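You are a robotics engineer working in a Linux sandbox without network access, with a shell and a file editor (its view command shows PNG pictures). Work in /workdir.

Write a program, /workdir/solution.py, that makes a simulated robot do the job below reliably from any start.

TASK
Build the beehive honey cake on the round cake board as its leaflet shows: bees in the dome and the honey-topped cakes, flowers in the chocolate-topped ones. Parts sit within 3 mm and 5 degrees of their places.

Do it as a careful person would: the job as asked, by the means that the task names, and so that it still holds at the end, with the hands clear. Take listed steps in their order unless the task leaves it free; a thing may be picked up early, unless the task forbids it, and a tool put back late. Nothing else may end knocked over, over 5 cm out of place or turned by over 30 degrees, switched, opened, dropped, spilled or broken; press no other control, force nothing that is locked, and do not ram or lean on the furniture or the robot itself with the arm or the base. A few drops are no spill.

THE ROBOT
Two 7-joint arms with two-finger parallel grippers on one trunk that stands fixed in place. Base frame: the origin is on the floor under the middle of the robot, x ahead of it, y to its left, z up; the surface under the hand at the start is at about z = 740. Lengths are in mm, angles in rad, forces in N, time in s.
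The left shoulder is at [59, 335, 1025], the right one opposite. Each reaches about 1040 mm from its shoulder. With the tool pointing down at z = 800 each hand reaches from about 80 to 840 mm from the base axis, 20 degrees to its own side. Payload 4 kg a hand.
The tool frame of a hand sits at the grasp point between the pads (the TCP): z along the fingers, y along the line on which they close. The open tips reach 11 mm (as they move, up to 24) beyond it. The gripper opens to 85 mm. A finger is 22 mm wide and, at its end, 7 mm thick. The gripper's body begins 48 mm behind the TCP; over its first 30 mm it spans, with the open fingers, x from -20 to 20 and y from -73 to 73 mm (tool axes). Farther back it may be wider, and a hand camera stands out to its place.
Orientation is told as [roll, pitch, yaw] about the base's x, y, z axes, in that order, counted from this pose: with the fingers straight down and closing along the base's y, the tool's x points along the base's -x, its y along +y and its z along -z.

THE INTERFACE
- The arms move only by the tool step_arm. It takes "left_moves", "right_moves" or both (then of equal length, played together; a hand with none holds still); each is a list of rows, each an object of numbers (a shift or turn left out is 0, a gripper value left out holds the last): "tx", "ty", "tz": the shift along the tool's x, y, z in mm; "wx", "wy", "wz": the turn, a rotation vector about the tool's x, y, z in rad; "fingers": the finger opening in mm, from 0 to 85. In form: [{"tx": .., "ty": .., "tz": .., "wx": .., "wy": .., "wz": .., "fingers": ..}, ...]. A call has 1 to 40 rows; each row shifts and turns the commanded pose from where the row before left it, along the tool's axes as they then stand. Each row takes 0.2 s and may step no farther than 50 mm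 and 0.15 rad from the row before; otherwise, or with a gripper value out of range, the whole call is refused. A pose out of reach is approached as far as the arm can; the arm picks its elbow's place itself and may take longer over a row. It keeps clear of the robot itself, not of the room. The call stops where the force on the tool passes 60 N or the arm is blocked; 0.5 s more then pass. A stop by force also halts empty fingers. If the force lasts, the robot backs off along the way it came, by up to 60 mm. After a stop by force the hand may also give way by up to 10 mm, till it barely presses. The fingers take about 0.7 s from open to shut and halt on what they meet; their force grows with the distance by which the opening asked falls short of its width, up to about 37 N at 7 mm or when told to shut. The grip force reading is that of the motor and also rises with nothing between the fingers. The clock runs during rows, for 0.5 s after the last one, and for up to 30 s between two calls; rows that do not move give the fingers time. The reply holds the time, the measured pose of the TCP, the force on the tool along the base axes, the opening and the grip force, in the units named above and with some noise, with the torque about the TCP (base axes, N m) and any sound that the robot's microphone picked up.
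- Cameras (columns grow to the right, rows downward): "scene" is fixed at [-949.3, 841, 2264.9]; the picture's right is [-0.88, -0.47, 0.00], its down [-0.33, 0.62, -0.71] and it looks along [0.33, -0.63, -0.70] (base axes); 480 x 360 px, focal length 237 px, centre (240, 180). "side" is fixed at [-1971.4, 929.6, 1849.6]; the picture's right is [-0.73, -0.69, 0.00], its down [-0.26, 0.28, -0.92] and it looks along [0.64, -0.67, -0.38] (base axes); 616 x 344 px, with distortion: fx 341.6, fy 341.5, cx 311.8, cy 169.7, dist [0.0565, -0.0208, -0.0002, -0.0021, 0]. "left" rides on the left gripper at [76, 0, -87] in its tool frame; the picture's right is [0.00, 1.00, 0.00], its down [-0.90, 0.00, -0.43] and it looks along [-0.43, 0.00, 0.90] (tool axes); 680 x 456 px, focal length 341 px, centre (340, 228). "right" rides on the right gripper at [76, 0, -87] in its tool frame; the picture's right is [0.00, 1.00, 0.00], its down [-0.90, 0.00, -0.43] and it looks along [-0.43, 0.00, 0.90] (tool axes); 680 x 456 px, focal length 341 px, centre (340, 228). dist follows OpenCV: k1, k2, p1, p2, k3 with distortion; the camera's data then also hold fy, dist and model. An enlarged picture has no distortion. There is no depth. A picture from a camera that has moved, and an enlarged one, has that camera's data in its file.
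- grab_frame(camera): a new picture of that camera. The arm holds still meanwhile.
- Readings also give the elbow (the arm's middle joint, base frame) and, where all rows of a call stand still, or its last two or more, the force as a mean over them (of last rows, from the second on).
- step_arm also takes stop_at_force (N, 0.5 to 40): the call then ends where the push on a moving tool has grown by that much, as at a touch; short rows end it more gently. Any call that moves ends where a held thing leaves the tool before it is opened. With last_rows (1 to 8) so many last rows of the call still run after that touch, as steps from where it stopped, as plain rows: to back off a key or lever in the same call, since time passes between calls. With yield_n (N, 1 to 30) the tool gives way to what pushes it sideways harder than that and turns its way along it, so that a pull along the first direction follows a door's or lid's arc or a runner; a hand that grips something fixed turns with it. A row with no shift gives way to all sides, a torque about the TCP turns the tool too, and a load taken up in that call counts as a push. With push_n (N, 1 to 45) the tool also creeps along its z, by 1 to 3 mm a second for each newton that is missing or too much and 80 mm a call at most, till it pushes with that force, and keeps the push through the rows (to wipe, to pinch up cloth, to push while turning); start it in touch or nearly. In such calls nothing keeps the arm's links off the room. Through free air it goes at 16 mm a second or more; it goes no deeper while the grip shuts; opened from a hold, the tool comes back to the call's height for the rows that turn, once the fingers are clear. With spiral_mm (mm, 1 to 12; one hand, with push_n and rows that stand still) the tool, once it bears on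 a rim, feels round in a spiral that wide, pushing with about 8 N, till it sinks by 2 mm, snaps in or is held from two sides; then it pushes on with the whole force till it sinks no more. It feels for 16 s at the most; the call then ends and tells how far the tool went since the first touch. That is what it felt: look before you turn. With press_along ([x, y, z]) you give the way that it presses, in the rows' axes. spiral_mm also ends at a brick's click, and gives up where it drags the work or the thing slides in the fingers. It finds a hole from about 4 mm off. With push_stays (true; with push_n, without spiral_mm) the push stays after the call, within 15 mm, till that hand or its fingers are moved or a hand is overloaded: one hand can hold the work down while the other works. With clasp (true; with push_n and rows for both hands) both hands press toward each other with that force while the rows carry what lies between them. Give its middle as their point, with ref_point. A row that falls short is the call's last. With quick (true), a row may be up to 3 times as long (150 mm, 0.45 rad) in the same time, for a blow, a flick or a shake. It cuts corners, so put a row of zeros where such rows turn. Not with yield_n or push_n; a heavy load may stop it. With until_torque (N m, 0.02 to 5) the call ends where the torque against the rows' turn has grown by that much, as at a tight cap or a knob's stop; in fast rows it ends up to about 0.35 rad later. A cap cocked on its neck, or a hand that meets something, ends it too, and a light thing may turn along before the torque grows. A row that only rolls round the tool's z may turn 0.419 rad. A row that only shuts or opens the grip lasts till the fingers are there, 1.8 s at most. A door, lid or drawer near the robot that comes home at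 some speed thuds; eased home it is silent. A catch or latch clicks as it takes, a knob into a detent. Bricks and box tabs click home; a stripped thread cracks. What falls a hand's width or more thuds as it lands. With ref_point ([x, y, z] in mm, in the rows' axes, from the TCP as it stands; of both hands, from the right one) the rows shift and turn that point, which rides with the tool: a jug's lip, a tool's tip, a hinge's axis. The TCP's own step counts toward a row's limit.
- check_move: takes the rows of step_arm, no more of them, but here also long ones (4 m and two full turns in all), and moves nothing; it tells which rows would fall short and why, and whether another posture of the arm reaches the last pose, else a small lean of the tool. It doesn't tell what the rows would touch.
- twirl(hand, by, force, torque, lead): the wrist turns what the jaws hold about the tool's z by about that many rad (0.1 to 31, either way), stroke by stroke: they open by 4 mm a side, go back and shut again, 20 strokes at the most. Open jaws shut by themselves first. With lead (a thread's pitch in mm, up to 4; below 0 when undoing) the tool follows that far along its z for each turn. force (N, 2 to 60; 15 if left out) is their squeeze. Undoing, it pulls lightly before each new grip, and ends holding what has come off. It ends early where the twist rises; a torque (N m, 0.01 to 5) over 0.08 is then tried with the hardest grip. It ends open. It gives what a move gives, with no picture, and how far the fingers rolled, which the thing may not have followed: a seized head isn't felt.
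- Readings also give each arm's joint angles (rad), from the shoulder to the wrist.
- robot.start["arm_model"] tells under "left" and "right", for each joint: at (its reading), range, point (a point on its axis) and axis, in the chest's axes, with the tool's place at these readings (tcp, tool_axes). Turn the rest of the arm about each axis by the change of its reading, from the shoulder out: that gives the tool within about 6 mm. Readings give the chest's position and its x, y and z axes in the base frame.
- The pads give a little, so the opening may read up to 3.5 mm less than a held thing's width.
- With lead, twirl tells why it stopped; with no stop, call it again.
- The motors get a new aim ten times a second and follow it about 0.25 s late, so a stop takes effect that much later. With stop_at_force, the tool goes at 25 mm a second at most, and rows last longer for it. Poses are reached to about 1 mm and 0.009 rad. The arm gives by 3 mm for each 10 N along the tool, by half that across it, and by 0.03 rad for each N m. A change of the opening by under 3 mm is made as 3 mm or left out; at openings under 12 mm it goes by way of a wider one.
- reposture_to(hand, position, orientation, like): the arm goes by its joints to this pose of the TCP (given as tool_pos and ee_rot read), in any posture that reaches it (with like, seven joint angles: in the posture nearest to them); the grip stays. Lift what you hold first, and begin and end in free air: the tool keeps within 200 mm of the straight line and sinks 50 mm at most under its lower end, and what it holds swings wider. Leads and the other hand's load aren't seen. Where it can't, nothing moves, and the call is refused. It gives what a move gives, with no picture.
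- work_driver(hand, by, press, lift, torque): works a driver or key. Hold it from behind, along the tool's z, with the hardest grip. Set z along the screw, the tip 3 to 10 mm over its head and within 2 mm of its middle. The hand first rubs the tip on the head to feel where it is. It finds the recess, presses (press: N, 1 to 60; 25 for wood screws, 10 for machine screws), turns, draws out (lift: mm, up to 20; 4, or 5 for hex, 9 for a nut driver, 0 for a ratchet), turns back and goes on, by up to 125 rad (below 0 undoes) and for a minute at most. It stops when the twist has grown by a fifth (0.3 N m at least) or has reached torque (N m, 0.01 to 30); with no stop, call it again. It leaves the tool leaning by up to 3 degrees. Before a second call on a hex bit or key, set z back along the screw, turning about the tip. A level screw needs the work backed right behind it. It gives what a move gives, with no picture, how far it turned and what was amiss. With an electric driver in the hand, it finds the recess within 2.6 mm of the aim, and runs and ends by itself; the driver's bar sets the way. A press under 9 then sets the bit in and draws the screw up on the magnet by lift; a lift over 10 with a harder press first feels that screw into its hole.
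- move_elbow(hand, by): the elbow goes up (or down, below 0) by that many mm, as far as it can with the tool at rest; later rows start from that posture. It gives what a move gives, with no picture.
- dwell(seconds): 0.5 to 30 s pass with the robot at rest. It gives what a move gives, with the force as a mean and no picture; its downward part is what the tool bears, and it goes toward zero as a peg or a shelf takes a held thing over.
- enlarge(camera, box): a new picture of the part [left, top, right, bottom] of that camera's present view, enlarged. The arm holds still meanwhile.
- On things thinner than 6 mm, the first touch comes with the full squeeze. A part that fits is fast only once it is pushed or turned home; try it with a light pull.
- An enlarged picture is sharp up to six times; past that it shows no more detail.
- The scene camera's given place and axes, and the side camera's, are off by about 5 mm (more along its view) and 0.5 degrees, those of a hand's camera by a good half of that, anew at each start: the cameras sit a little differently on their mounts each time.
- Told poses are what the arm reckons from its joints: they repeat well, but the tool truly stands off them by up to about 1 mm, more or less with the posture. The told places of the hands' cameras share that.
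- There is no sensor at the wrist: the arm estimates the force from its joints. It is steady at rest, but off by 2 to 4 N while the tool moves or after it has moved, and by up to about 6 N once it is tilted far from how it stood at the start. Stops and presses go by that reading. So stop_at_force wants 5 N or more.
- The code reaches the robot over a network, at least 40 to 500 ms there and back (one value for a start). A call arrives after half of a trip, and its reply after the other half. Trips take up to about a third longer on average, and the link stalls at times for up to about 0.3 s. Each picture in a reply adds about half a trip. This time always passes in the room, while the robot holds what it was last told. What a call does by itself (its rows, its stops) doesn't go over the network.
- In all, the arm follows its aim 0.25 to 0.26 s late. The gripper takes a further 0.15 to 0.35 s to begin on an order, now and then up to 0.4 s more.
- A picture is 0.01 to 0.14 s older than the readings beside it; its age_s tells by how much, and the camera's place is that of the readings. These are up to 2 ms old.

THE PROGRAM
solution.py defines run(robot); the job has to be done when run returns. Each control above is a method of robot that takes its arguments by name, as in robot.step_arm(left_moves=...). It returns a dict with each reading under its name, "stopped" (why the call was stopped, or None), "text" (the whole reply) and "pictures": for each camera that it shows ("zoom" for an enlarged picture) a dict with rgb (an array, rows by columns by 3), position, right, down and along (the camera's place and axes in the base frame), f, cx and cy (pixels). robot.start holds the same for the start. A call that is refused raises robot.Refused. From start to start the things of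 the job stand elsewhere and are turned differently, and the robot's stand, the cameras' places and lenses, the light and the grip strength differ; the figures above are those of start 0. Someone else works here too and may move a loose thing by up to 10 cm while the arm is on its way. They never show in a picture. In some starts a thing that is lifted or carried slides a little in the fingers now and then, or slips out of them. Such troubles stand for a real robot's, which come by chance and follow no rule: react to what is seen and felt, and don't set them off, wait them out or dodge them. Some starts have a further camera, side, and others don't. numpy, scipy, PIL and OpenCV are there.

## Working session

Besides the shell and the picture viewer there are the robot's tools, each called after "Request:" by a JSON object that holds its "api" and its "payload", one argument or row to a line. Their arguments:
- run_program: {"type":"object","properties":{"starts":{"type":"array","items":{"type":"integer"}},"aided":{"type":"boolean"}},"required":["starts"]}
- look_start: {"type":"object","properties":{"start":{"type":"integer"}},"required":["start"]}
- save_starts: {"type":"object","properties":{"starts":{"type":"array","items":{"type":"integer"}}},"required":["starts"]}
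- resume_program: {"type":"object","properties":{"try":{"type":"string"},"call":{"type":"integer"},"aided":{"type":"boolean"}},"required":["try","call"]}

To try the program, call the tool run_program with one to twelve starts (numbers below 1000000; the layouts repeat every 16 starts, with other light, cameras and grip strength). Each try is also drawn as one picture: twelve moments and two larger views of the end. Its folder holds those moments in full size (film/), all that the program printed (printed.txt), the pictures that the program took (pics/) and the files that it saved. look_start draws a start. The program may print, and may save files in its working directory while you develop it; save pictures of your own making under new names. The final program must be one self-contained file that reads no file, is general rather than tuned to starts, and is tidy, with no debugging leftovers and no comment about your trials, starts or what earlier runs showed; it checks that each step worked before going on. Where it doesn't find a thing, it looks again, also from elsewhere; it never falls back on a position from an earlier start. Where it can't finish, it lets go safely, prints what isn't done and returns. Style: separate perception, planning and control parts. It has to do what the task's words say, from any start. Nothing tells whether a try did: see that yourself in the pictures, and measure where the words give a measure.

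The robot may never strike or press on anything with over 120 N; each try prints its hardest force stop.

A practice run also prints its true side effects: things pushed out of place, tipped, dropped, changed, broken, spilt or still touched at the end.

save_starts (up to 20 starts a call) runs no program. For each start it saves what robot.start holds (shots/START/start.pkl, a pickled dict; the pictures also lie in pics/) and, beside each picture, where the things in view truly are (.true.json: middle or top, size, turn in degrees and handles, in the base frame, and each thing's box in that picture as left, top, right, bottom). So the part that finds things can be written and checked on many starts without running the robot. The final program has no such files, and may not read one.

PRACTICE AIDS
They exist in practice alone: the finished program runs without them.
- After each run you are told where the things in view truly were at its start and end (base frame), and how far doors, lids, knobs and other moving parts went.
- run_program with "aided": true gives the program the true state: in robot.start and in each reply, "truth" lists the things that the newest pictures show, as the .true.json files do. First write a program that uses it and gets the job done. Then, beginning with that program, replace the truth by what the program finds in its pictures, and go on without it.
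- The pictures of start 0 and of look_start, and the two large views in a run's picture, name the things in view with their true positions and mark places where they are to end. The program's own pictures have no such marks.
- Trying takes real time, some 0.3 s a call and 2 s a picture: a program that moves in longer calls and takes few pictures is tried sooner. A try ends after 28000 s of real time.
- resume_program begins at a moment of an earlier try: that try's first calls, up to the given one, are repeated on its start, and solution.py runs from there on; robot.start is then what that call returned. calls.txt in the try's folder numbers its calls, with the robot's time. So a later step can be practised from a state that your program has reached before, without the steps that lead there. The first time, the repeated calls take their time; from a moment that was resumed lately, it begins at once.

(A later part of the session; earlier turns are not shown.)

```bash
cd /workdir; cat src/25_detect.py src/30_arm_model.py src/32_world.py
```

```text
LIKELY, SURE = 0.48, 0.7     # fit qualities from which a thing is believed, and taken for certain
CELL = 12.0


def resting(kind):
    """The stiffness of a guess at a thing that rests on a known surface."""
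    tilt = 0.1 if kind.tip else 0.003
    return slack((5, 5, 0.5), (tilt, tilt, 0.3 if kind.folds and kind is not DOORWAY else 1e-3))


def overlap(first, second):
    """Whether two things would take up the same room."""
    return any(one.kind.shape.distance(one.pose, other.hull.mean(0)) < 2
               for one, other in ((first, second), (second, first)))


def overhead(view, tone, z, grain):
    """One tone of the view laid out on a level grid: its origin, the tone and what is seen."""
    size = int(2.6 * (view.eye[2] - z) / grain)
    origin = np.array([*(view.eye[:2] - size * grain / 2), z])
    to_picture = view.lens @ view.pose[:3, :3].T @ np.c_[grain * X, grain * Y, origin - view.eye]
    blur = max(0.3, 0.6 * grain * view.focal / (view.eye[2] - z))
    laid, seen = (cv2.warpPerspective(image, to_picture, (size, size),
                                      flags=cv2.WARP_INVERSE_MAP | cv2.INTER_LINEAR)
                  for image in (cv2.GaussianBlur(view.tones[..., tone], (0, 0), blur), view.clear))
    return origin, laid / TONE_STEPS[tone], cv2.erode(seen, np.ones((5, 5), np.uint8))


def spot(view, kind, floor):
    """Where the view shows something like the kind's cue: (score, level pose on the floor)."""
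    grain, cue = np.clip(kind.radius / 16, 2, 5), kind.cue
    origin, tone, seen = overhead(view, cue.tone, floor + cue.centre[2], grain)
    slopes = np.dstack(np.gradient(np.float32(tone), axis=(1, 0)))
    slopes *= (seen / (np.hypot(slopes[..., 0], slopes[..., 1]) + 0.2))[..., None]
    points, tangents, falling, _ = cue.outline(1e4 * Z)
    normals = np.cross(tangents, Z)
    normals *= np.sign((normals * falling).sum(1, keepdims=True)) / len(points)
    half = int(norm(points[:, :2], axis=1).max() / grain) + 2
    yaws, scores = around(90)[:45] if kind is RACK else [0.0], []
    for yaw in yaws:
        stencil, turn = np.zeros((2 * half + 1, 2 * half + 1, 2), np.float32), spin(yaw * Z).T[:, :2]
        columns, rows = (points @ turn / grain + half).round().astype(int).T
        np.add.at(stencil, (rows, columns), -normals @ turn)
        scores.append(sum(cv2.filter2D(slopes[..., i], -1, stencil[..., i]) for i in (0, 1)))
    score, best = np.max(scores, axis=0), np.argmax(scores, axis=0)
    peaks = (score > 0.25) & (score == cv2.dilate(score, np.ones((half + 3,) * 2)))
    return [(score[row, column], level((*(origin[:2] + grain * np.array([column, row])), floor),
                                       yaws[best[row, column]]))
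            for row, column in np.argwhere(peaks)]


def coloured_like(view, kind, place):
    """Whether the inside of the kind's cue at this place has the colour of its kind."""
    if kind in (BOARD, RACK):
        return True
    radii = np.linspace(kind.bore + 2, 0.8 * kind.radius, 4)
    inside = apply(place, lathe(*((radius, kind.cue.centre[2]) for radius in radii), sides=16))
    red, green, blue = np.log(sample(view.rgb, view.project(inside)[None])[0] / view.grey).T
    if kind is FLOWER:
        return np.mean((red - green > 0.08) & (green - blue < 0.06)) > 0.2
    if kind is BEE:
        return np.mean((red - green < 0.25) & (green - blue > 0.2)) > 0.2
    if kind is CHOCOLATE:
        return np.mean((red - green > 0.08) & (red - blue < 0.75) & (red < 0.25)) > 0.5
    if kind in LAYERS:
        return np.mean((red - green < 0.2) & (abs(red - blue - 0.17) < 0.33) & (green > -0.2)) > 0.7
    return np.mean((red - green > 0.1) & (green - blue > 0.2) & (red > -0.1)) > 0.6


def fit_cue(view, views, kind, place, known):
    """Fits a kind's shape where one view shows its cue, then to the nearest views."""
    middle, poses = apply(place, kind.cue.centre), [place @ rest for rest in kind.rests]
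    if kind.tip:
        poses = [frame(view.at_height(middle, pose[2, 3]), pose[:3, :3]) for pose in poses]
    guess = Thing(kind, poses[0])
    fit = locate(view.screened(guess, known), kind.shape, poses, 4 + kind.radius / 12,
                 resting(kind), keep=3 if kind.tip else 1)
    if fit.quality < LIKELY - 0.1 or fit.seen < 0.5:
        return fit._replace(quality=0.0)
    views = (other.screened(guess, known) for other in
             sorted(views, key=lambda other: norm(other.eye - middle) / other.focal))
    views = list(itertools.islice(
        (other for other in views if other.trace(kind.shape, fit.pose)[4] > 0.5), 4))
    return refine(views, kind.shape, fit.pose, resting(kind), radii=(3, 2, 1.5))


def detect(views, kinds, known=(), floor=TABLE):
    """The things of these kinds that rest on the floor, besides the known ones, and no more of
    a kind than the kit has."""
    rated, sure = [], list(known)

    def fits_among(thing, things):
        return (sum(other.kind is thing.kind for other in things) < thing.kind.count
                and not any(overlap(thing, other) for other in things))

    for kind in kinds:
        cues = [(score, place, view) for view in views for score, place in spot(view, kind, floor)]
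        tried = []
        for _, place, view in sorted(cues, key=lambda cue: -cue[0]):
            if (len(tried) < 3 * kind.count + 4 and coloured_like(view, kind, place)
                    and sum(norm(place[:3, 3] - other) < 15 for other in tried) < 2
                    and fits_among(Thing(kind, place @ kind.rests[0]), sure)):
                tried.append(place[:3, 3])
                fit = fit_cue(view, views, kind, place, sure)
                rated.append((fit.quality, Thing(kind, fit.pose)))
                if fit.quality > SURE and fits_among(rated[-1][1], sure):
                    sure.append(rated[-1][1])
    found = []
    for quality, thing in sorted(rated, key=lambda entry: -entry[0] - entry[1].kind.radius / 400):
        if quality > LIKELY and fits_among(thing, [*known, *found]):
            found.append(thing)
    return found


def stereo_points(first, second, things):
    """Points on whatever two views, a short step to the picture's right apart, show besides
    the known things."""
    if apply(inv(first.pose), second.eye)[0] < 0:
        first, second = second, first
    right = unit(second.eye - first.eye)
    down = unit(np.cross(first.pose[:3, 2], right))
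    axes, span = np.c_[right, down, np.cross(right, down)], 128
    lens = first.lens + span * np.outer(X, Z)
    layers = []
    for view in (first, second):
        open_part = view.clear.copy()
        for thing in things:
            if (view.pixel_size(thing.hull) * view.focal > 20).all():
                view.blank(open_part, thing.hull)
        to_picture = view.lens @ view.pose[:3, :3].T @ axes @ inv(lens)
        grey = np.uint8(np.clip(110 * view.rgb[..., 1] / view.grey, 0, 255))
        layers.append([cv2.warpPerspective(image, to_picture, tuple(view.size + (span, 0)),
                                           flags=cv2.WARP_INVERSE_MAP | cv2.INTER_LINEAR)
                       for image in (grey, cv2.erode(open_part, np.ones((13, 13), np.uint8),
                                                     borderValue=0))])
    (left_grey, left_open), (right_grey, right_open) = layers
    matcher = cv2.StereoSGBM_create(0, span, 7, P1=400, P2=2400, disp12MaxDiff=1,
                                    uniquenessRatio=15, speckleWindowSize=150, speckleRange=1)
    disparity = matcher.compute(left_grey, right_grey) / 16
    edgy = abs(cv2.Sobel(cv2.blur(left_grey, (3, 3)), cv2.CV_32F, 1, 0)) > 40
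    rows, columns = np.nonzero(edgy & (left_open > 0) & (disparity > 8))
    shifts = disparity[rows, columns]
    matches = (columns - shifts).round().astype(int)
    alike = abs(left_grey[rows, columns].astype(int) - right_grey[rows, matches]) < 25
    rays = np.c_[columns, rows, np.ones(len(rows))] @ (axes @ inv(lens)).T
    points = first.eye + rays * (first.focal * norm(second.eye - first.eye) / shifts)[:, None]
    points = points[alike & (right_open[rows, matches] > 0) & (points[:, 2] > TABLE + CELL / 2)]
    for thing in things:
        points = points[thing.kind.shape.distance(thing.pose, points) > 14]
    return points


def pillars(points):
    """The tops of upright pillars, one to a cell of the table, that cover well-attested points."""
    cells, counts = np.unique(np.floor((points - TABLE * Z) / CELL + 0.5), axis=0, return_counts=True)
    cells = cells[(counts >= 6) & (cells[:, 2] >= 1)][::-1]
    tops = cells[np.unique(cells[:, :2], axis=0, return_index=True)[1]]
    return tops * CELL + TABLE * Z



# ======================================================================================
# Planning
# ======================================================================================


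class Linkage:
    """An arm's joints and links, from the robot's own model of them."""

    home = np.array([-0.65, 0.12, 0, 1.72, 0, 1.3, 0])   # at rest to the side, the elbow up

    def __init__(self, model, chest):
        self.zero, self.limits = np.array(model["at"]), np.array(model["range"])
        self.points, self.axes = apply(chest, model["point"]), unit(model["axis"]) @ chest[:3, :3].T
        self.tool = chest @ frame(model["tcp"], np.array(model["tool_axes"]).T)
        self.shoulder = self.points[1]
        chain = np.vstack([self.points[[1, 3, 5]], self.tool[:3, 3]])
        self.upper, self.fore, self.hand = norm(np.diff(chain, axis=0), axis=1)

    def forward(self, joints):
        """The tool's pose at these joint angles, and the Jacobian (m and rad)."""
        moved, axes, points = np.eye(4), [], []
        for axis, point, angle in zip(self.axes, self.points, joints - self.zero):
            axes.append(moved[:3, :3] @ axis)
            points.append(apply(moved, point))
            turn = spin(angle * axis)
            moved = moved @ frame(point - turn @ point, turn)
        tool = moved @ self.tool
        return tool, np.c_[np.cross(axes, tool[:3, 3] - points) / 1000, axes].T

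    def follow(self, joints, poses, margin):
        """The joint angles after the tool has passed these poses, or None if a joint would
        come nearer to its limit than the margin."""
        margin = min(margin, self.play(joints) - 0.05)
        for pose in poses:
            before = joints
            for _ in range(2):
                tool, rates = self.forward(joints)
                error = np.r_[(pose[:3, 3] - tool[:3, 3]) / 1000, spin_vector(pose @ inv(tool))]
                joints = joints + rates.T @ np.linalg.solve(rates @ rates.T + 1e-5 * np.eye(6), error)
            if self.play(joints) < margin or norm(joints - before) > 1:
                return None
        return joints

    def play(self, joints):
        """How far the joints are from their limits, and the elbow and the wrist from straight."""
        return min(*(joints - self.limits[:, 0]), *(self.limits[:, 1] - joints),
                   joints[3] - 0.1, joints[5] - 0.05)

    def strain(self, tools):
        """How awkward these tool poses are with the elbow up: 0 at ease, infinite out of reach."""
        span = tools[..., :3, 3] - self.hand * tools[..., :3, 2] - self.shoulder
        length, along = norm(span, axis=-1, keepdims=True), unit(span)
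        foot = (self.upper ** 2 - self.fore ** 2 + length ** 2) / (2 * length)
        up = unit(Z - along * along[..., 2:])
        forearm = unit(span - foot * along - up * np.sqrt(np.maximum(self.upper ** 2 - foot ** 2, 0)))
        x, y, z = np.einsum("...i,...ij->j...", forearm, tools[..., :3, :3])
        hinges = (unit(np.cross(forearm, tools[..., :3, 2])) * np.cross(up, along)).sum(-1)
        stretch = length[..., 0] / (self.upper + self.fore)
        terms = [(stretch, (0.4, 0.5, 0.9, 0.96, 0.982), (1.5, 0, 0, 0.5, 1.5)),
                 (np.arctan2(np.hypot(x, y), z), (0.3, 0.7, 1.6, 1.85), (1.5, 0, 0, 1.5)),
                 (abs(np.arctan2(y, x)), (0, 2.0, 2.7), (0, 0.2, 1.5)),
                 (hinges, (-0.7, 0, 1.01), (1, 0, 0)),
                 (span[..., 0], (130, 200, 1000), (1, 0, 0))]
        return sum(np.interp(*term, left=np.inf, right=np.inf) for term in terms)


def placed(poses, balls):
    """Balls given in a moving frame, at these poses of it."""
    poses = np.asarray(poses)
    centres = balls[..., :3] @ poses[..., :3, :3].swapaxes(-1, -2) + poses[..., None, :3, 3]
    return np.concatenate([centres, np.broadcast_to(balls[..., 3:], centres[..., :1].shape)], -1)


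def headroom(balls):
    """How high over the table each set of balls is."""
    return (balls[..., 2] - balls[..., 3]).min(-1) - TABLE


class World:
    """What stands on the table: the things of the kit, and pillars round everything else."""

    AMPLE = 30.0             # more room than this is not told apart

    def __init__(self):
        self.things = []
        self.set_clutter([])

    def set_clutter(self, tops):
        cells = [(x, y, z) for x, y, top in tops for z in np.arange(top, TABLE - CELL / 2, -CELL)]
        self.clutter = cKDTree(np.reshape(cells, (-1, 3)))

    def all_of(self, kind):
        return [thing for thing in self.things if thing.kind is kind]

    def resting_on(self, base):
        return [thing for thing in self.things if thing.base is base]

    def correct(self, thing, pose):
        """Takes a new measurement of a thing; what it carries goes along."""
        for load in self.resting_on(thing):
            self.correct(load, pose @ inv(thing.pose) @ load.pose)
        thing.pose = pose

    def room(self, balls, without=()):
        """The least room that each set of balls has; the table doesn't count."""
        if balls.size > 200_000:
            return np.concatenate([self.room(half, without) for half in np.array_split(balls, 2)])
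        points, radii = balls[..., :3].reshape(-1, 3), balls[..., 3].ravel()
        apart = self.clutter.query(points, distance_upper_bound=radii.max(initial=0) + 40)[0]
        apart -= 0.6 * CELL
        for thing in self.things:
            if thing not in without:
                low, high, pad = thing.hull.min(0), thing.hull.max(0), radii[:, None] + self.AMPLE
                near = ((points > low - pad) & (points < high + pad)).all(1)
                apart[near] = np.minimum(apart[near],
                                         thing.kind.shape.distance(thing.pose, points[near]))
        return np.minimum(apart - radii, self.AMPLE).reshape(balls.shape[:-1]).min(-1)

    def free_spots(self, part, count):
        """Roomy points of the table, well apart, as near as may be to where both arms reach."""
        points = corners(range(380, 701, 20), range(-400, 461, 20), (TABLE,))
        room = self.room(np.c_[points + 10 * Z, np.full(len(points), part.kind.radius + 25)][:, None],
                         [part])
        spots = []
        for index in np.argsort(flat_distance(points, (520, 0)) - 15 * room):
            if room[index] > 0 and all(norm(points[index] - spot) > 140 for spot in spots):
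                spots.append(points[index])
        return spots[:count]


def ways(start, goal, stride=35.0):
    """Paths from one tool pose to another that go up, across and down; low ones come first."""
    middle = (start[:3, 3] + goal[:3, 3]) / 2
    detours = itertools.product((0, 35, 70, 110, 160, 220, 290), (0, 120, 240))
    for rise, back in sorted(detours, key=lambda detour: detour[0] + detour[1] / 2):
        cruise = min(start[2, 3], goal[2, 3]) + rise
        first, last = (shifted(pose, max(0, cruise - pose[2, 3]) * Z) for pose in (start, goal))
        via = np.r_[middle[0] - back, middle[1], (first[2, 3] + last[2, 3]) / 2]
        up = glide(start, first, stride) + [first] if cruise > start[2, 3] else []
        down = [last] + glide(last, goal, stride) if cruise > goal[2, 3] else []
        for across in sorted((glide(first, last, stride, turns, via) for turns in (0, 1, -1)),
                             key=len)[:2]:
            yield up + across + down


def route(world, linkage, joints, start, goal, balls, without=(), margin=0.05):
    """A free path that the arm can follow, and the joint angles at its end; or None."""
    ends = placed([start, goal], balls)
    at_ends = np.minimum(world.room(ends, without), headroom(ends)) - 2
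    for path in ways(start, goal):
        swept = placed(path, balls)
        away = flat_distance(swept[:, None, 0], ends[:, 0])
        needed = np.minimum(20, (at_ends + 0.2 * away).min(1))
        if (np.minimum(world.room(swept, without), headroom(swept)) >= needed).all():
            end = linkage.follow(joints, path, margin)
            if end is not None:
                return path, end
    return None


def viewpoints(world, arm, target, eyes):
    """Tool poses that show the target from one of the eyes, as (cost, pose); the best first."""
    forward = unit((target - arm.linkage.shoulder) * (1, 1, 0))
    turns = [spin(lean * np.cross(forward, Z)) @ spin(yaw * Z) @ POINTING_DOWN
             for lean in (-0.2, 0, 0.3, 0.6, 0.85) for yaw in around(16)]
    tools = np.array([frame(eye - turn @ arm.camera.mount[:3, 3], turn)
                      for eye in eyes for turn in turns])
    right, down, along = (inv(tools @ arm.camera.mount) @ np.r_[target, 1]).T[:3]
    aside = np.maximum(abs(right) / 0.7, abs(down + 0.25 * along) / 0.25) / np.maximum(along, 1)
    balls = placed(tools, hand_balls(FULL_GAP))
    free = (aside < 1) & (np.minimum(world.room(balls), headroom(balls)) > 22)
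    costs = np.where(free, arm.linkage.strain(tools) + aside, np.inf)
    costs += np.repeat(np.arange(len(eyes)), len(turns)) * 0.3
    return [(costs[index], tools[index]) for index in np.argsort(costs)[:6] if costs[index] < np.inf]
```

```bash
cd /workdir; cat src/34_steps.py src/40_control.py
```

```text
LEANS = np.array([0, 15, 26, 35, 42, 48, 55, 62]) * DEGREE
FINGER_PLAY = 4.0            # room between an open finger and the part
PAD_LIFT = 1.4               # least height of the pads over what the part rests on
HOVER = 50.0                 # height from which the hand comes straight down
STEP_COST = 3.0              # what one more transfer counts for against awkwardness

Pinch = namedtuple("Pinch", "centre axis width spread cost")
Grasp = namedtuple("Grasp", "tool width cost")
Step = namedtuple("Step", "arm grasp site pose cost")


@dataclass(eq=False)
class Site:
    """Poses in which a part can rest at one spot, measured from the anchor. A topper may be
    let go that high over its seat, to slide down its hole."""
    poses: list
    base: Thing = None
    anchor: Thing = None
    drop: float = 0.0
    cost: float = 0.0

    @property
    def floor(self):
        return TABLE if self.base is None else self.base.top[2]


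def hole_site(kind, cake, yaws, cost=0.0):
    poses = [level(cake.top + kind.seat * Z, yaw) for yaw in yaws]
    return Site(poses, cake, cake, kind.tip - kind.seat - 6 if cake.kind is not DOME else 2, cost)


def goal_site(place, board):
    yaws = yaw_of(board.pose) + place.kind.yaws
    if place.kind.tip:
        return hole_site(place.kind, place.below.part, yaws)
    return Site([level(apply(board.pose, place.point), yaw) for yaw in yaws],
                place.below.part if place.below else board, board)


def holder_sites(world, part):
    """The holes of the placed cakes in which a topper can stand to be taken anew."""
    own = HONEY if part.kind is BEE else CHOCOLATE
    return [hole_site(part.kind, cake, around(24), 2.0 * (cake.kind is not own))
            for cake in world.all_of(HONEY) + world.all_of(CHOCOLATE)
            if part.kind.tip and cake.base and set(world.resting_on(cake)) <= {part}]


def table_sites(world, part):
    """Free spots where a part can be laid down, turned, to be taken anew."""
    stable = [rest for rest in part.kind.rests if not part.kind.tip or rest[2, 2] < 0.8]
    rest = max(stable, key=lambda rest: rest[2, :3] @ part.pose[2, :3])
    return [Site([level(spot, yaw) @ rest for yaw in around(16)])
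            for spot in world.free_spots(part, 3)]


def pinches(kind, pose):
    """The level lines along which the fingers can close on a part."""
    sideways = pose[:3, 0] if abs(pose[2, 2]) > 0.8 else np.cross(Z, pose[:3, 2])
    first, waist = np.arctan2(sideways[1], sideways[0]), apply(pose, kind.waist * Z)
    if kind.tip:
        cloud = apply(pose, kind.shape.cloud)
        for axis in heading(first + around(20)[:10]):
            along = cloud @ axis
            near, far = (cloud[abs(along - end) < 0.3].mean(0) for end in (min(along), max(along)))
            spread, width = norm(np.cross(far - near, axis)) / 2, np.ptp(along)
            yield Pinch((near + far) / 2, axis, width, spread,
                        0.4 * spread + 0.25 * flat_distance((near + far) / 2, pose[:3, 3]))
    elif 2 * kind.radius > FULL_GAP:
        inner = np.sqrt(kind.bore ** 2 - 11 ** 2)
        for axis in heading(first + around(24)):
            if kind is not DOORWAY or axis @ pose[:3, 1] > -0.9:
                yield Pinch(waist + (kind.radius + inner) / 2 * axis, axis, kind.radius - inner, 0, 0)
    else:
        for axis in heading(first + kind.yaws[:len(kind.yaws) // 2]):
            yield Pinch(waist, axis, 2 * kind.radius, 0, 0)


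def grasps_of(kind, pose, floor):
    """Ways to hold a part that rests so: the tool's pose in the part's frame, for each pinch
    and each lean of the tool about the closing line."""
    back, by_wall = inv(pose), 2 * kind.radius > FULL_GAP
    for pinch in pinches(kind, pose):
        bite = min(kind.bite, pinch.centre[2] - floor - PAD_LIFT - 0.1)
        for axis, lean in itertools.product((pinch.axis, -pinch.axis), np.r_[LEANS, -LEANS[1:]]):
            if lean and pinch.spread > 3.5 or by_wall and abs(lean) > 0.8:
                continue
            turn = spin(lean * axis) @ np.c_[np.cross(Z, axis), axis, -Z]
            sine, cosine = abs(np.sin(lean)), np.cos(lean)
            depth = max(bite / (sine + cosine), (bite - 11 * sine) / cosine)
            if lean:
                offsets = [(np.sign(-turn[2, 0]) * (11 - (bite - depth * cosine) / sine), 0)]
            else:
                offsets = [(share * (9.5 - pinch.spread), abs(share))
                           for share in ((0, -0.5, 0.5, -1, 1) if kind.tip else (0,))]
            for offset, cost in offsets:
                point = pinch.centre - turn @ (offset, 0, fingertip(pinch.width) - depth)
                yield Grasp(back @ frame(point, turn), pinch.width,
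                            pinch.cost + cost + abs(lean) * (3 if by_wall else 1))


def efforts(world, arms, part, site, grasps):
    """The costs of taking the part from a site and of putting it there, by arm, pose and grasp."""
    widths = np.array([grasp.width for grasp in grasps])
    tools = np.array(site.poses)[:, None] @ np.array([grasp.tool for grasp in grasps])
    drops = np.maximum(site.floor + PAD_LIFT - pad_bottom(tools, widths), 0)
    tools[..., 2, 3] += drops
    hovering = tools.copy()
    hovering[..., 2, 3] += HOVER
    costs = np.array([arm.linkage.strain(tools) + arm.linkage.strain(hovering) for arm in arms]) / 2
    costs[:, (drops > site.drop + 0.6) | (tools[..., 2, 2] > -0.4)] = np.inf
    tried = np.nonzero(np.isfinite(costs).any(0))
    gaps, which = np.unique(np.minimum(widths + 2 * FINGER_PLAY, FULL_GAP).round(), return_inverse=True)
    pads, bodies = (placed(tools[tried], np.array([balls(gap) for gap in gaps])[which[tried[1]]])
                    for balls in (pad_balls, body_balls))
    room = np.min([world.room(pads, [part, site.base]), world.room(bodies, [part]) - 2,
                   headroom(bodies) - 2], axis=0)
    sight = unit(tools[tried][:, :3, :3] @ (-76, 0, 107))
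    costs[:, tried[0], tried[1]] += (np.interp(room, (0.3, 2, 5, 10, 20), (5, 3, 1.2, 0.3, 0), np.inf)
                                     + np.interp(-sight[:, 2], (0, 0.2, 0.7), (3, 0.8, 0)))
    return np.where(drops > 0.6, np.inf, costs), costs + 0.12 * drops + site.cost


def ranked_steps(world, arms, part, goals, stops, grip=None):
    """The next transfer of a part that is to reach one of the goal sites, perhaps by way of the
    stops, in the order of the whole chain's cost. The grip is (arm, grasp) if it is held."""
    kind, sites = part.kind, [*goals, *stops]
    grasps = [grip[1]] if grip else list(grasps_of(kind, part.pose, part.floor))
    if grip:
        opening = np.array([[0 if arm is grip[0] else np.inf] for arm in arms])
    else:
        opening = efforts(world, arms, part, Site([part.pose], part.base), grasps)[0][:, 0]
    possible = np.isfinite(opening).any(0)
    grasps, opening = list(itertools.compress(grasps, possible)), opening[:, possible]
    if not grasps:
        return []
    for site in {tuple(site.poses[0][2, :3].round(1)): site for site in stops}.values():
        grasps += grasps_of(kind, site.poses[0], site.floor)
    takes, puts = (np.concatenate(costs, axis=1) for costs in
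                   zip(*(efforts(world, arms, part, site, grasps) for site in sites)))
    puts += [grasp.cost for grasp in grasps]
    targets = [(site, pose) for site in sites for pose in site.poses]
    remaining = np.array([0 if site in goals else np.inf for site, _ in targets])
    for _ in range(3):
        onward = (puts + remaining[:, None]).min(1, keepdims=True)
        remaining = np.minimum(remaining, STEP_COST + (takes + onward).min((0, 2)))
    totals = opening[:, None] + (puts + remaining[:, None])[..., :opening.shape[1]]
    best = zip(*np.unravel_index(np.argsort(totals, axis=None)[:400], totals.shape))
    return [Step(arms[a], grasps[g], *targets[t], totals[a, t, g])
            for a, t, g in best if totals[a, t, g] < np.inf]


def laden_balls(kind, grasp):
    """Balls that cover the hand and the part in it."""
    load = apply(inv(grasp.tool), kind.shape.hull.vertices)
    return np.vstack([hand_balls(grasp.width), np.c_[load, np.ones(len(load))]])


def letting_go(site, pose, grasp):
    """The tool's pose when it lets a part go over that pose, with the pads clear of the floor."""
    tool = pose @ grasp.tool
    return shifted(tool, max(0.5, site.floor + PAD_LIFT - pad_bottom(tool, grasp.width)) * Z)


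def workable(world, part, step, held):
    """Whether the arm's joints can go through the whole transfer."""
    arm, grasp, joints, start = step.arm, step.grasp, step.arm.joints, step.arm.aim
    legs = [(part.pose @ grasp.tool, hand_balls(grasp.width + 2 * FINGER_PLAY)),
            (letting_go(step.site, step.pose, grasp), laden_balls(part.kind, grasp))]
    for tool, balls in legs[held:]:
        hover = shifted(tool, HOVER * Z)
        found = route(world, arm.linkage, joints, start, hover, balls, [part], 0.05 if held else 0.12)
        if not found or arm.linkage.follow(found[1], glide(hover, tool, 20), 0.05) is None:
            return False
        joints, start = found[1], hover
    return True


def plan_step(world, arms, part, goals, grip=None, shunned=()):
    """The best workable transfer toward the goals, or None. Stops are only weighed if going
    straight is awkward, and grasps like the shunned ones come last."""
    def cost(step):
        alike = sum(norm(spin_vector(inv(other.tool) @ step.grasp.tool)) < 0.3 for other in shunned)
        return step.cost + 1.5 * alike + 0.4 * step.arm.at_home

    holders, best = holder_sites(world, part), None
    for stops, enough in (([], 1), (holders, 2), (holders + table_sites(world, part), 0)):
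        steps = sorted(ranked_steps(world, arms, part, goals, stops, grip), key=cost)
        best = next((step for step in steps[:12] + steps[12::12]
                     if workable(world, part, step, grip is not None)), best)
        if best and best.cost < enough * (STEP_COST + 0.5):
            break
    return best


def misplacement(place, board):
    """How far (mm) and by what angle a place's part is off it."""
    kind, local = place.kind, inv(board.pose) @ place.part.pose
    twist = wrap(yaw_of(local), TAU / kind.folds) if kind.folds else 0.0
    middle = 0 * Z if kind.tip else kind.height / 2 * Z
    return norm(apply(local, middle) - middle - place.point), np.hypot(tilt_of(local), twist)


# ======================================================================================
# Control
# ======================================================================================

TOUCH = 7.0                  # force at which a careful move stops
LEAST_GRIP = 1.2             # grip force below which nothing is safely held


class Mishap(Exception):
    """Something did not go as planned; the job looks again and plans anew."""


class Arm:
    """One arm with its gripper and camera. Both arms share one dict of the latest readings."""

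    def __init__(self, robot, side, readings):
        self.robot, self.side, self.readings = robot, side, readings
        chest = frame(readings["chest position"], np.array(readings["chest axes"]).T)
        self.linkage = Linkage(readings["arm_model"][side], chest)
        self.home = self.linkage.forward(self.linkage.home)[0]
        self.aim = self.pose
        self.camera = Camera(robot.grab_frame(camera=side)["pictures"][side], self.pose)

    def read(self, name):
        return np.array(self.readings[f"{self.side}_{name}"], float)

    @property
    def pose(self):
        turn = Rotation.from_euler("xyz", self.read("ee_rot")).as_matrix()
        return frame(self.read("tool_pos"), turn @ POINTING_DOWN)

    @property
    def joints(self):
        return self.read("joint angles")

    @property
    def gap(self):
        return float(self.read("finger_gap"))

    @property
    def grip_force(self):
        return float(self.read("grip_force"))

    @property
    def at_home(self):
        return norm(self.aim[:3, 3] - self.home[:3, 3]) < 20

    def call(self, control, **arguments):
        try:
            reply = getattr(self.robot, control)(**arguments)
        except self.robot.Refused as refusal:
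            self.aim = self.pose
            raise Mishap(f"a move was refused: {refusal}") from refusal
        self.readings.update(reply)
        if reply["stopped"] or "commanded pose is now" in reply["text"]:
            self.aim = self.pose
            raise Mishap(reply["stopped"] or "the arm fell short")

    def follow(self, poses, gap=None, **options):
        """Moves through the poses, one a row, and lets the arm come to rest."""
        rows = []
        for pose in poses:
            step, self.aim = inv(self.aim) @ pose, pose
            rows.append(dict(zip(("tx", "ty", "tz", "wx", "wy", "wz"),
                                 map(float, (*step[:3, 3], *spin_vector(step))))))
        rows += [{}, {}]
        if gap is not None:
            rows[0]["fingers"] = float(min(gap, FULL_GAP))
        for first in range(0, len(rows), 40):
            self.call("step_arm", **{f"{self.side}_moves": rows[first:first + 40]}, **options)

    def move(self, goal, stride=20.0):
        self.follow(glide(self.aim, goal, stride))

    def move_finely(self, goal, point):
        """Moves there, then makes up for what a point of the tool's frame stands off sideways."""
        self.move(goal, 12)
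        for _ in range(2):
            error = apply(goal, point) - apply(self.pose, point)
            if norm(error[:2]) < 0.55:
                break
            self.move(shifted(self.aim, 0.6 * error))

    def lower_to(self, z):
        """Goes straight down, the last stretch slowly, and stops at any touch."""
        goal = shifted(self.aim, (z - self.aim[2, 3]) * Z)
        near = shifted(goal, min(6, self.aim[2, 3] - z) * Z)
        self.follow(glide(self.aim, near, 3.5) + glide(near, goal, 2.1), stop_at_force=TOUCH)

    def rise(self, height):
        near = shifted(self.aim, 8 * Z)
        self.follow(glide(self.aim, near, 4.1) + glide(near, shifted(self.aim, height * Z), 15))

    def set_gap(self, gap):
        self.call("step_arm", **{f"{self.side}_moves": [{"fingers": float(min(gap, FULL_GAP))}]})

    def grip(self, width, squeeze):
        """Closes gently on a part of that width; once more if the grip is too slack."""
        for gap in (width - squeeze, width - squeeze - 3):
            self.set_gap(gap)
            if self.grip_force > LEAST_GRIP:
                return
        raise Mishap("the fingers closed on nothing")

    def go_home(self):
        """Goes by the joints to the resting posture; the hand has to be in free air."""
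        if abs(self.joints - self.linkage.home).max() > 0.3 or not self.at_home:
            angles = Rotation.from_matrix(self.home[:3, :3] @ POINTING_DOWN).as_euler("xyz")
            self.call("reposture_to", hand=self.side, position=self.home[:3, 3].tolist(),
                      orientation=angles.tolist(), like=self.linkage.home.tolist())
            self.aim = self.pose

    def look(self, points=None, margin=12.0):
        """A new view: the whole picture, or the part that shows these points."""
        if points is None:
            picture = self.robot.grab_frame(camera=self.side)["pictures"][self.side]
        else:
            box = self.camera.box_around(self.pose, points, margin)
            picture = self.robot.enlarge(camera=self.side, box=box)["pictures"]["zoom"]
        return View(picture, self.camera, self.pose, self.gap)

    def look_at_pads(self):
        return [self.look(apply(self.pose, pad.vertices), 5) for pad in pad_shape(self.gap).pieces]
```

```bash
cd /workdir; cat src/44_hands.py src/50_job.py dev/log.py dev/rec.py dev/ev.py dev/v.py build.py; ls runs
```

```text
class Hands:
    """Both arms in the world that they know. One works while the other rests at its side."""

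    def __init__(self, robot):
        readings = dict(robot.start)
        self.arms = [Arm(robot, side, readings) for side in ("right", "left")]
        self.world = World()
        self.active = self.arms[0]
        self.load = self.grasp = None        # what the active arm holds, and how
        self.way_out = None                  # the height at which it is clear of the parts again

    def travel(self, arm, goal, gap=None):
        if arm is not self.active:
            self.park()
            self.active = arm
        if self.load:
            balls = laden_balls(self.load.kind, self.grasp)
        else:
            balls = np.vstack([hand_balls(arm.gap), hand_balls(arm.gap if gap is None else gap)])
        found = route(self.world, arm.linkage, arm.joints, arm.aim, goal, balls, [self.load])
        if not found:
            raise Mishap("the arm has no free way")
        arm.follow(found[0], gap)
        if gap is not None and abs(arm.gap - min(gap, FULL_GAP)) > 3:
            arm.set_gap(gap)

    def park(self):
        arm = self.active
        if not arm.at_home:
            try:
                self.travel(arm, arm.home)
            except Mishap:
                back = unit(arm.home[:3, 3] - arm.aim[:3, 3]) * (100, 100, 0)
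                arm.move(shifted(arm.aim, back + (arm.home[2, 3] - arm.aim[2, 3]) * Z))
        arm.go_home()

    def back_off(self):
        """Comes straight up from among the parts."""
        height, self.way_out = self.way_out, None
        if height is not None and height > self.active.aim[2, 3] + 8:
            self.active.rise(height - self.active.aim[2, 3])

    def go_and_look(self, target, eyes, points=None, margin=12.0):
        """A view of the target from one of the eyes, the earlier ones preferred."""
        options = [(cost + (arm is not self.active), tool, arm) for arm in self.arms
                   for cost, tool in viewpoints(self.world, arm, target, eyes)]
        for _, tool, arm in sorted(options, key=lambda option: option[0]):
            if route(self.world, arm.linkage, arm.joints, arm.aim, tool, hand_balls(arm.gap)):
                self.travel(arm, tool)
                return arm.look(points, margin)
        raise Mishap("there is no place to look from")

    def measure(self, view, thing, earlier=()):
        """Brings a thing's pose up to date from a view. Tells whether the view shows it."""
        fit = track(view, thing, self.world.things, earlier)
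        if fit:
            self.world.correct(thing, fit.pose)
        return fit is not None

    def take(self, part, step):
        """Comes down on the part, looking twice on the way, grips it and lifts it."""
        arm, grasp, planned = step.arm, step.grasp, part.pose
        tool, views = planned @ grasp.tool, []
        self.travel(arm, shifted(tool, HOVER * Z), grasp.width + 2 * FINGER_PLAY)
        self.way_out = arm.aim[2, 3]
        clear = part.hull[:, 2].max() + 6 - pad_bottom(tool, grasp.width)
        for _ in range(2):
            view = arm.look(part.hull, 16)
            if not self.measure(view, part, views):
                raise Lost(part)
            views.append(view.screened(part, self.world.things))
            shift, turn = part.position - planned[:3, 3], spin_vector(part.pose @ inv(planned))
            if norm(shift) > 8 or norm(turn) > 0.3:
                raise Mishap("it lies otherwise than it seemed")
            tool = level(planned[:3, 3] + shift * (1, 1, 0), turn[2]) @ shifted(planned, -planned[:3, 3])
            tool = tool @ grasp.tool
            if len(views) == 1 or norm(tool[:2, 3] - arm.aim[:2, 3]) > 0.4:
                arm.move(shifted(tool, clear * Z), 12)
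        arm.lower_to(tool[2, 3])
        try:
            arm.grip(grasp.width, 1.5 if part.kind.tip else 4.5)
        except Mishap:
            arm.set_gap(grasp.width + 2 * FINGER_PLAY)
            raise
        held = inv(arm.pose) @ part.pose
        held[1, 3] = (inv(tool) @ part.pose)[1, 3]
        self.load, self.grasp = part, grasp._replace(tool=inv(held))
        part.base, part.studied = None, False
        self.back_off()
        if arm.grip_force < LEAST_GRIP:
            self.check_load(arm.look(self.load_hull()))

    def load_hull(self):
        return apply(self.active.pose @ inv(self.grasp.tool), self.load.kind.shape.hull.vertices)

    def check_load(self, view):
        """Measures how the part sits in the fingers, where it may have slid."""
        part = self.load
        held = track_held(view, part.kind, inv(self.grasp.tool))
        if held is None:
            part.pose, self.load = view.tool @ inv(self.grasp.tool), None
            raise Lost(part)
        part.pose, self.grasp = view.tool @ held, self.grasp._replace(tool=inv(held))

    def put(self, step):
        """Brings the held part over its site, looks at both twice, lowers it and lets go."""
        arm, part, site = self.active, self.load, step.site
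        anchor, kind = site.anchor, part.kind
        planned = anchor.pose if anchor else np.eye(4)

        def release():
            moved = anchor.pose @ inv(planned) if anchor else np.eye(4)
            turn = yaw_of(moved) if anchor and anchor.kind is BOARD else 0.0
            pose = frame(apply(moved, step.pose[:3, 3]), spin(turn * Z) @ step.pose[:3, :3])
            return letting_go(site, pose, self.grasp), pose

        self.travel(arm, shifted(release()[0], HOVER * Z))
        self.way_out, views = arm.aim[2, 3], []
        for _ in range(2):
            view = arm.look(np.vstack([self.load_hull(), *([anchor.hull] if anchor else [])]), 8)
            self.check_load(view)
            if anchor and not self.measure(view, anchor, views) and not views:
                raise Lost(anchor)
            views.append(view.screened(anchor or part, map(copy.copy, self.others(anchor))))
            tool, pose = release()
            poised = shifted(pose @ self.grasp.tool, (max(kind.tip - kind.seat, POCKET_DEPTH) + 4) * Z)
            if len(views) == 1:
                arm.move(poised, 12)
        arm.move_finely(poised, apply(inv(self.grasp.tool), -kind.tip * Z))
        arm.lower_to(tool[2, 3])
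        arm.set_gap(self.grasp.width + 2 * FINGER_PLAY)
        part.pose, part.base, self.load = pose, site.base, None
        self.back_off()
        if not self.measure(arm.look(part.hull, 16), part):
            raise Lost(part)

    def others(self, thing):
        return [other for other in self.world.things if other is not thing]


class Lost(Mishap):
    """A thing isn't where it was believed to be."""

    def __init__(self, thing):
        super().__init__(f"the {thing.kind.name} isn't where it was")
        self.thing = thing


# ======================================================================================
# The job
# ======================================================================================

CLOSE_ENOUGH = 1.8, 3.5 * DEGREE             # a part farther off its place is set again
ATTEMPTS = 10

# Stations of the survey: rows of (x, z, forward lean), and each arm's y.
SURVEY_ROWS = (440, 1030, 0), (640, 1150, 0.7), (610, 1030, 0.12), (740, 1030, 0.55)
SURVEY_COLUMNS = {"right": (-400, -80), "left": (470, 170)}


class Job:
    def __init__(self, robot):
        self.hands, self.places = Hands(robot), leaflet()
        self.world = self.hands.world

    @property
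    def board(self):
        return self.world.all_of(BOARD)[0]

    def wake(self):
        """Sends the arms to their sides, and measures where their cameras sit."""
        for arm in self.hands.arms:
            views = arm.look_at_pads()
            arm.go_home()
            calibrate(arm.camera, views + arm.look_at_pads())

    def survey(self):
        """Looks the whole table over, in pairs of pictures, for the kit and what is in the way."""
        pairs, points, world = [], [], self.world
        for arm in self.hands.arms:
            for row, (x, z, lean) in enumerate(SURVEY_ROWS):
                for y in SURVEY_COLUMNS[arm.side][::(-1) ** row]:
                    tool = frame((x, y, z), spin(-lean * Y) @ spin(TAU / 2 * Z) @ POINTING_DOWN)
                    self.hands.travel(arm, tool, 0)
                    first = arm.look()
                    arm.move(shifted(tool, 40 * Y), 41)
                    pairs.append((first, arm.look()))
        world.things += detect([view for view, _ in pairs if view.tool[2, 3] < 1100], KINDS,
                               world.things)
        world.set_clutter(pillars(np.vstack([stereo_points(*pair, world.things) for pair in pairs])))

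    def search(self, thing):
        """Finds a lost thing again: from where the hand is, then from above, farther and farther
        round where it was."""
        others, last = self.hands.others(thing), np.r_[thing.position[:2], TABLE]
        floors = {None: TABLE} if thing.kind is BOARD else {None: TABLE, self.board: self.board.top[2]}
        for offset in [None, 0 * X, *(110 * heading(around(4)))]:
            if offset is None:
                view = self.hands.active.look()
            else:
                eyes = [last + offset + (-back, 0, 300) for back in (0, 100, 200)]
                view = self.hands.go_and_look(last + offset, eyes)
            for base, floor in floors.items():
                for found in detect([view], [thing.kind], [o for o in others if o is not base], floor):
                    self.world.correct(thing, found.pose)
                    thing.base, thing.studied = base, False
                    return

    def find_doorway(self, ring):
        """Looks at the ring's side from one way after another, to learn how it is turned."""
        unseen, bearing = np.ones(360), yaw_of(ring.pose) - TAU / 4
        for _ in range(8):
            eyes = [ring.position + out * heading(bearing + aside) + up * Z
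                    for aside in (0, 0.35, -0.35, 0.7, -0.7) for out, up in ((190, 190), (150, 170))]
            view = self.hands.go_and_look(ring.position, eyes, ring.hull)
            if not self.hands.measure(view, ring):
                raise Lost(ring)
            darkness = doorway_darkness(view.screened(ring, self.world.things), ring)
            unseen[np.isfinite(darkness)] = 0
            best = np.argmax(np.nan_to_num(darkness))
            if darkness[best] > 0.4 and np.isfinite(darkness[[best - 2, best - 358]]).all():
                ring.pose = ring.pose @ level(0 * Z, best * DEGREE + TAU / 4 - yaw_of(ring.pose))
                ring.studied = True
                return
            if not darkness[best] > 0.25:
                best = np.argmax(sum(np.roll(unseen, step) * (90 - abs(step)) for step in range(-45, 46)))
            bearing = best * DEGREE
        raise Mishap("its doorway wasn't seen")

    def is_filled(self, place):
        part = place.part
        return bool(part and part.base and (np.array(misplacement(place, self.board)) < CLOSE_ENOUGH).all())

    def choose_part(self, place):
        taken = [other.part for other in self.places if other is not place]
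        free = [part for part in self.world.all_of(place.kind) if part not in taken]
        return max(free, key=lambda part: self.world.room(np.r_[part.position, 20][None], [part]))

    def fill(self, place):
        """Works on a place until its part is seen to sit there. Tells whether it does."""
        hands, shunned = self.hands, []
        part = place.part = place.part or self.choose_part(place)
        for _ in range(ATTEMPTS):
            step = None
            try:
                if part.kind is DOORWAY and not part.studied and not hands.load:
                    self.find_doorway(part)
                if self.is_filled(place):
                    return True
                grip = (hands.active, hands.grasp) if hands.load else None
                step = plan_step(self.world, hands.arms, part, [goal_site(place, self.board)], grip, shunned)
                if not step:
                    raise Mishap("no way to move it was found")
                if not hands.load:
                    hands.take(part, step)
                hands.put(step)
            except Mishap as mishap:
                print(f"{part.kind.name}: {mishap}")
                hands.back_off()
                if isinstance(mishap, Lost):
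                    self.search(mishap.thing)
                elif step:
                    shunned.append(step.grasp)
        return False

    def build(self):
        self.wake()
        self.survey()
        for place in self.places:
            if not self.fill(place):
                break
        self.hands.park()


def run(robot):
    Job(robot).build()
# development instrumentation: records pictures and prints what the job believes
import sys,traceback
NAME={'round cake board':BOARD,'doorway cake layer':DOORWAY,'widest plain cake layer':LAYERS[1],'wide cake layer':LAYERS[2],'medium cake layer':LAYERS[3],'narrow cake layer':LAYERS[4],'solid cake layer':LAYERS[5],'glazed cake dome':DOME,'honey-topped comb cake':HONEY,'chocolate-topped comb cake':CHOCOLATE,'sugar bee':BEE,'sugar flower':FLOWER}
G={};EV=[];LOG=open('log.txt','w')
def say(*a): print('%4.0f c%d'%(G['r'].last['time'],G['r'].calls),*a,file=LOG,flush=True)
def mid(kind,pose):
    h=kind.shape.cloud;return apply(pose,(h.min(0)+h.max(0))/2)
def vs(kind,pose):
    T=G['r'].truth;T=T['things'] if isinstance(T,dict) else T
    c=[u for u in T or [] if NAME.get(u['name']) is kind]
    if not c: return ''
    u=min(c,key=lambda u:norm(u['centre']-mid(kind,pose)));return 'ERR %s true yaw %s tilt %s foot %s'%((mid(kind,pose)-u['centre']).round(1),u['yaw'],u['tilt'],u['foot_top_z'][0])
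def desc(T): return 'lean %.0f az %.0f cam%s'%(np.degrees(np.arccos(-T[2,2].round(6))),np.degrees(np.arctan2(T[1,2],T[0,2])) if T[2,2]>-.999 else np.degrees(np.arctan2(T[1,0],T[0,0])),'^' if T[2,0]>.05 else 'v' if T[2,0]<-.05 else '-')
def dump(things): return [(KINDS.index(t.kind),t.pose,things.index(t.base) if t.base in things else None,t.studied) for t in things]
def after(owner,name,fn):
    old=owner[name] if isinstance(owner,dict) else getattr(owner,name)
    def new(*a,**k):
        t0=time.process_time();r=old(*a,**k);G['dt']=time.process_time()-t0;fn(r,*a,**k);return r
    if isinstance(owner,dict): owner[name]=new
    else: setattr(owner,name,new)
def _track(r,view,thing,things,earlier=()):
    EV.append(dict(ev='track',pic=view.i,things=dump(things),i=things.index(thing) if thing in things else None,earlier=[v.i for v in earlier],fit=r and tuple(r)))
    say('  p%d'%view.i,thing.kind.name[:9],'NONE' if r is None else fs(r)+' d %s '%(r.pose[:3,3]-thing.position).round(1),vs(thing.kind,thing.pose if r is None else r.pose))
def _held(r,view,kind,held,*a,**k):
    EV.append(dict(ev='held',pic=view.i,kind=KINDS.index(kind),held=held,fit=r))
    say('  p%d'%view.i,'held','NONE' if r is None else 'd %s turn %s'%((r[:3,3]-held[:3,3]).round(1),np.degrees(spin_vector(r@inv(held))).round(1)),vs(kind,view.tool@(held if r is None else r)))
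def _plan(st,world,arms,part,goals,grip=None,*a):
    say('PLAN',part.kind.name,part.position.round(),'%.0fs'%G['dt'],st and '%s cost %.1f w%.1f %s > %s %s'%(st.arm.side,st.cost,st.grasp.width,'HELD' if grip else desc(part.pose@st.grasp.tool),'goal' if st.site in goals else 'hold' if st.site.base else 'table',desc(st.pose@st.grasp.tool)))
    if not grip: checkpoint()
def checkpoint():
    j=G['job'];T=j.world.things
    pickle.dump(dict(things=dump(T),cells=np.array(j.world.clutter.data),parts=[T.index(p.part) if p.part in T else None for p in j.places],cams={a.side:(a.camera.mount,a.camera.cast) for a in j.hands.arms},active=j.hands.active.side),open('ck%d.pkl'%G['r'].calls,'wb'))
def _look(v,arm,*a,**k): v.i=G['r'].n-1
after(globals(),'track',_track);after(globals(),'track_held',_held);after(globals(),'plan_step',_plan);after(Arm,'look',_look)
after(globals(),'detect',lambda r,views,kinds,*a:say('detect p%d %.0fs'%(views[-1].i,G['dt']),[(t.kind.name[:9],t.position.round().tolist()) for t in r] if len(kinds)<5 else ('missing',[k.name for k in KINDS for _ in range(k.count-sum(t.kind is k for t in [*r,*a[0]]))])))
after(globals(),'calibrate',lambda f,*a:say('cal %.2f'%f.quality))
after(Arm,'set_gap',lambda r,a,g:say('  gap asked %.1f is %.1f force %.1f'%(g,a.gap,a.grip_force)))
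after(Arm,'lower_to',lambda r,a,z,*k:say('  lowered off',(a.pose[:3,3]-a.aim[:3,3]).round(1),'F',a.read('wrist_force'),'gap %.1f grip %.1f'%(a.gap,a.grip_force)))
after(Arm,'move_finely',lambda r,a,g,p:say('  fine off',(apply(a.pose,p)-apply(g,p)).round(1),'bias',(a.aim[:3,3]-g[:3,3]).round(1),'F',a.read('wrist_force')))
after(Job,'find_doorway',lambda r,j,t:say('door yaw %.1f'%np.degrees(yaw_of(t.pose)),vs(t.kind,t.pose)))
after(globals(),'misplacement',lambda r,p,b:say('CHECK',p.kind.name,'%.1f mm %.1f deg'%(r[0],np.degrees(r[1]))))
after(Mishap,'__init__',lambda r,s,*a:say('MISHAP',*a))
def _job(r,j,robot):
    G['job']=j;S=globals().get('STATE')
    if S:
        S=pickle.loads(S);T=j.world.things=[Thing(KINDS[k],p,None,s) for k,p,b,s in S['things']];j.world.clutter=cKDTree(S['cells'])
        for t,(k,p,b,s) in zip(T,S['things']): t.base=None if b is None else T[b]
        for p,i in zip(j.places,S['parts']): p.part=None if i is None else T[i]
        for a in j.hands.arms:
            a.camera.mount,a.camera.cast=S['cams'][a.side]
            if a.side==S['active']: j.hands.active=a
        j.wake=lambda:None;j.survey=lambda:delattr(j,'survey')
after(Job,'__init__',_job)
_run=run
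def run(robot):
    G['r']=Recorder(robot)
    try: _run(G['r'])
    except Exception: traceback.print_exc(file=LOG);print(traceback.format_exc()[-400:])
    finally:
        pickle.dump(EV,open('events.pkl','wb'));pickle.dump({a.side:a.camera.mount for a in G['job'].hands.arms},open('mounts.pkl','wb'));checkpoint();say('END cpu %.0f'%time.process_time())
import pickle,time
np.set_printoptions(precision=2,suppress=True,linewidth=200)
class Recorder:
    def __init__(s,robot):
        s.robot=robot;s.start=robot.start;s.Refused=robot.Refused;s.last={k:v for k,v in robot.start.items() if k not in('pictures','arm_model')};s.n=0;s.calls=0;s.truth=robot.start.get('truth')
    def __getattr__(s,name):
        def call(**k):
            r=getattr(s.robot,name)(**k);s.calls+=1
            if r.get('pictures'):
                s.truth=r.get('truth');pic=dict(list(r['pictures'].values())[0]);pic['png']=cv2.imencode('.png',pic.pop('rgb'))[1]
                pickle.dump(dict(pic=pic,side=k['camera'],r=s.last,truth=s.truth,call=s.calls),open('p%03d.pkl'%s.n,'wb'));s.n+=1
            elif 'time' in r: s.last={k:v for k,v in r.items() if k!='pictures'}
            return r
        return call
def fs(f): return '%s yaw %.1f tilt %.1f q %.2f seen %.2f'%(f.pose[:3,3],np.degrees(yaw_of(f.pose)),np.degrees(tilt_of(f.pose)),f.quality,f.seen)
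# python3 -m dev.ev RUN cols pics... : draw the recorded fits on the recorded pictures
from dev.v import *
def events(run): return pickle.load(open(f'runs/{run}/events.pkl','rb'))
def things_of(D):
    T=[Thing(KINDS[k],p,None,s) for k,p,b,s in D]
    for t,(k,p,b,s) in zip(T,D): t.base=None if b is None else T[b]
    return T
if __name__=='__main__':
    run=sys.argv[1];R=Run(run);E=events(run);c=int(sys.argv[2]);ims=[]
    for a in sys.argv[3:]:
        a=list(map(int,a.split('-')))
        for i in range(a[0],a[-1]+1):
            v=R[i];it=[]
            for e in E:
                if e['pic']!=i or os.environ.get('RAW'): continue
                if e['ev']=='track' and e['i'] is not None: k,p=e['things'][e['i']][:2];it.append((KINDS[k].shape,e['fit'][0] if e['fit'] else p,'%.2f'%e['fit'][1] if e['fit'] else 'NONE'))
                if e['ev']=='held': it.append((KINDS[e['kind']].shape,v.tool@(e['held'] if e['fit'] is None else e['fit']),'NONE' if e['fit'] is None else ''))
            ims.append(draw(v,it))
    montage(ims,'view/a.png',cols=c,w=min(680,1360//c))
import pickle,json,time,glob,sys,os
from dev.lib import *
import dev.lib as lib
from dev.mont import montage
np.set_printoptions(precision=2,suppress=True,linewidth=170)
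def ld(n,run):
    d=pickle.load(open(f'/workdir/runs/{run}/{n if isinstance(n,str) else "p%03d"%n}.pkl','rb'))
    if 'png' in d['pic']: d['pic']['rgb']=cv2.imdecode(d['pic']['png'],1)
    return d
def toolpose(r,h): return frame(r[h+'_tool_pos'],Rotation.from_euler('xyz',r[h+'_ee_rot']).as_matrix()@np.diag([-1.,1,-1]))
class Run:
    def __init__(s,run):
        s.run=run;s.n=len(glob.glob(f'/workdir/runs/{run}/p[0-9]*.pkl'));s.cam={}
        for i in(0,1):
            d=ld(i,run);s.cam[d['side']]=Camera(d['pic'],toolpose(d['r'],d['side']))
        f=f'/workdir/runs/{run}/mounts.pkl'
        if os.path.exists(f):
            s.told={h:c.mount for h,c in s.cam.items()}
            for h,m in pickle.load(open(f,'rb')).items(): s.cam[h].mount=m
    def __getitem__(s,i):
        d=ld(i,s.run);h=d['side'];v=View(d['pic'],s.cam[h],toolpose(d['r'],h),d['r'][h+'_finger_gap']);v.side=h;v.i=i
        t=d['truth'] or [];v.truth=t['things'] if isinstance(t,dict) else t;return v
def draw(view,items,gamma=.8):
    im=np.ascontiguousarray((255*np.clip(view.rgb[...,::-1]/255,0,1)**gamma).astype(np.uint8))
    cs,_=cv2.findContours(view.clear.astype(np.uint8),cv2.RETR_LIST,cv2.CHAIN_APPROX_NONE);cv2.drawContours(im,cs,-1,(120,60,60),1)
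    for it in items:
        shape,pose=it[:2]
        _,px,n,t,_=view.trace(shape,pose)
        for p,k in zip(px,t): cv2.circle(im,(int(p[0]*8),int(p[1]*8)),12 if view.focal>400 else 5,[(255,0,0),(255,0,255),(0,200,0),(0,255,255),(0,0,255)][k],-1,cv2.LINE_AA,3)
        if len(it)>2 and len(px): cv2.putText(im,it[2],tuple(np.clip(px.min(0).astype(int),12,600).tolist()),0,.5,(0,255,0),1,cv2.LINE_AA)
    if hasattr(view,'i'): cv2.putText(im,str(view.i),(5,445),0,1,(0,255,0),2)
    return im
def fs(f): return '%s yaw %.1f tilt %.1f q %.2f seen %.2f'%(f.pose[:3,3],np.degrees(yaw_of(f.pose)),np.degrees(tilt_of(f.pose)),f.quality,f.seen)
M0=frame((76,0,-87),np.array([[0,1,0],[-.9021,0,-.4315],[-.4315,0,.9021]]).T)
def oldview(n,run,h='right',gap=85.,_c={}):
    if not _c: _c.update(Run('008_start0').cam)
    d=ld(n,run);p=d['pic'];T=frame(p['position'],Rotation.from_matrix(np.c_[p['right'],p['down'],p['along']]).as_matrix())@inv(M0)
    return View(p,_c[h],shifted(T,[0,1.8,.7] if h=='right' else [0,1.3,1]),d.get('gap',gap))
import glob,sys
src=''.join(open(f).read() for f in sorted(glob.glob('/workdir/src/*.py')))
open('/workdir/dev/lib.py','w').write(src.rstrip()+'\n')
if len(sys.argv)>1:
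    extra=''.join('\n\n'+open(f).read() for f in sys.argv[1:] if f!='final')
    open('/workdir/solution.py','w').write(src.rstrip()+'\n'+extra)
002_start0
003_start0
004_start0
005_start0
006_start0
007_start0
008_start0
008_start1
009_start2
009_start3
009_start4
009_start5
009_start6
009_start7
010_start3
010_start5
010_start8
010_start9
011_start2
```

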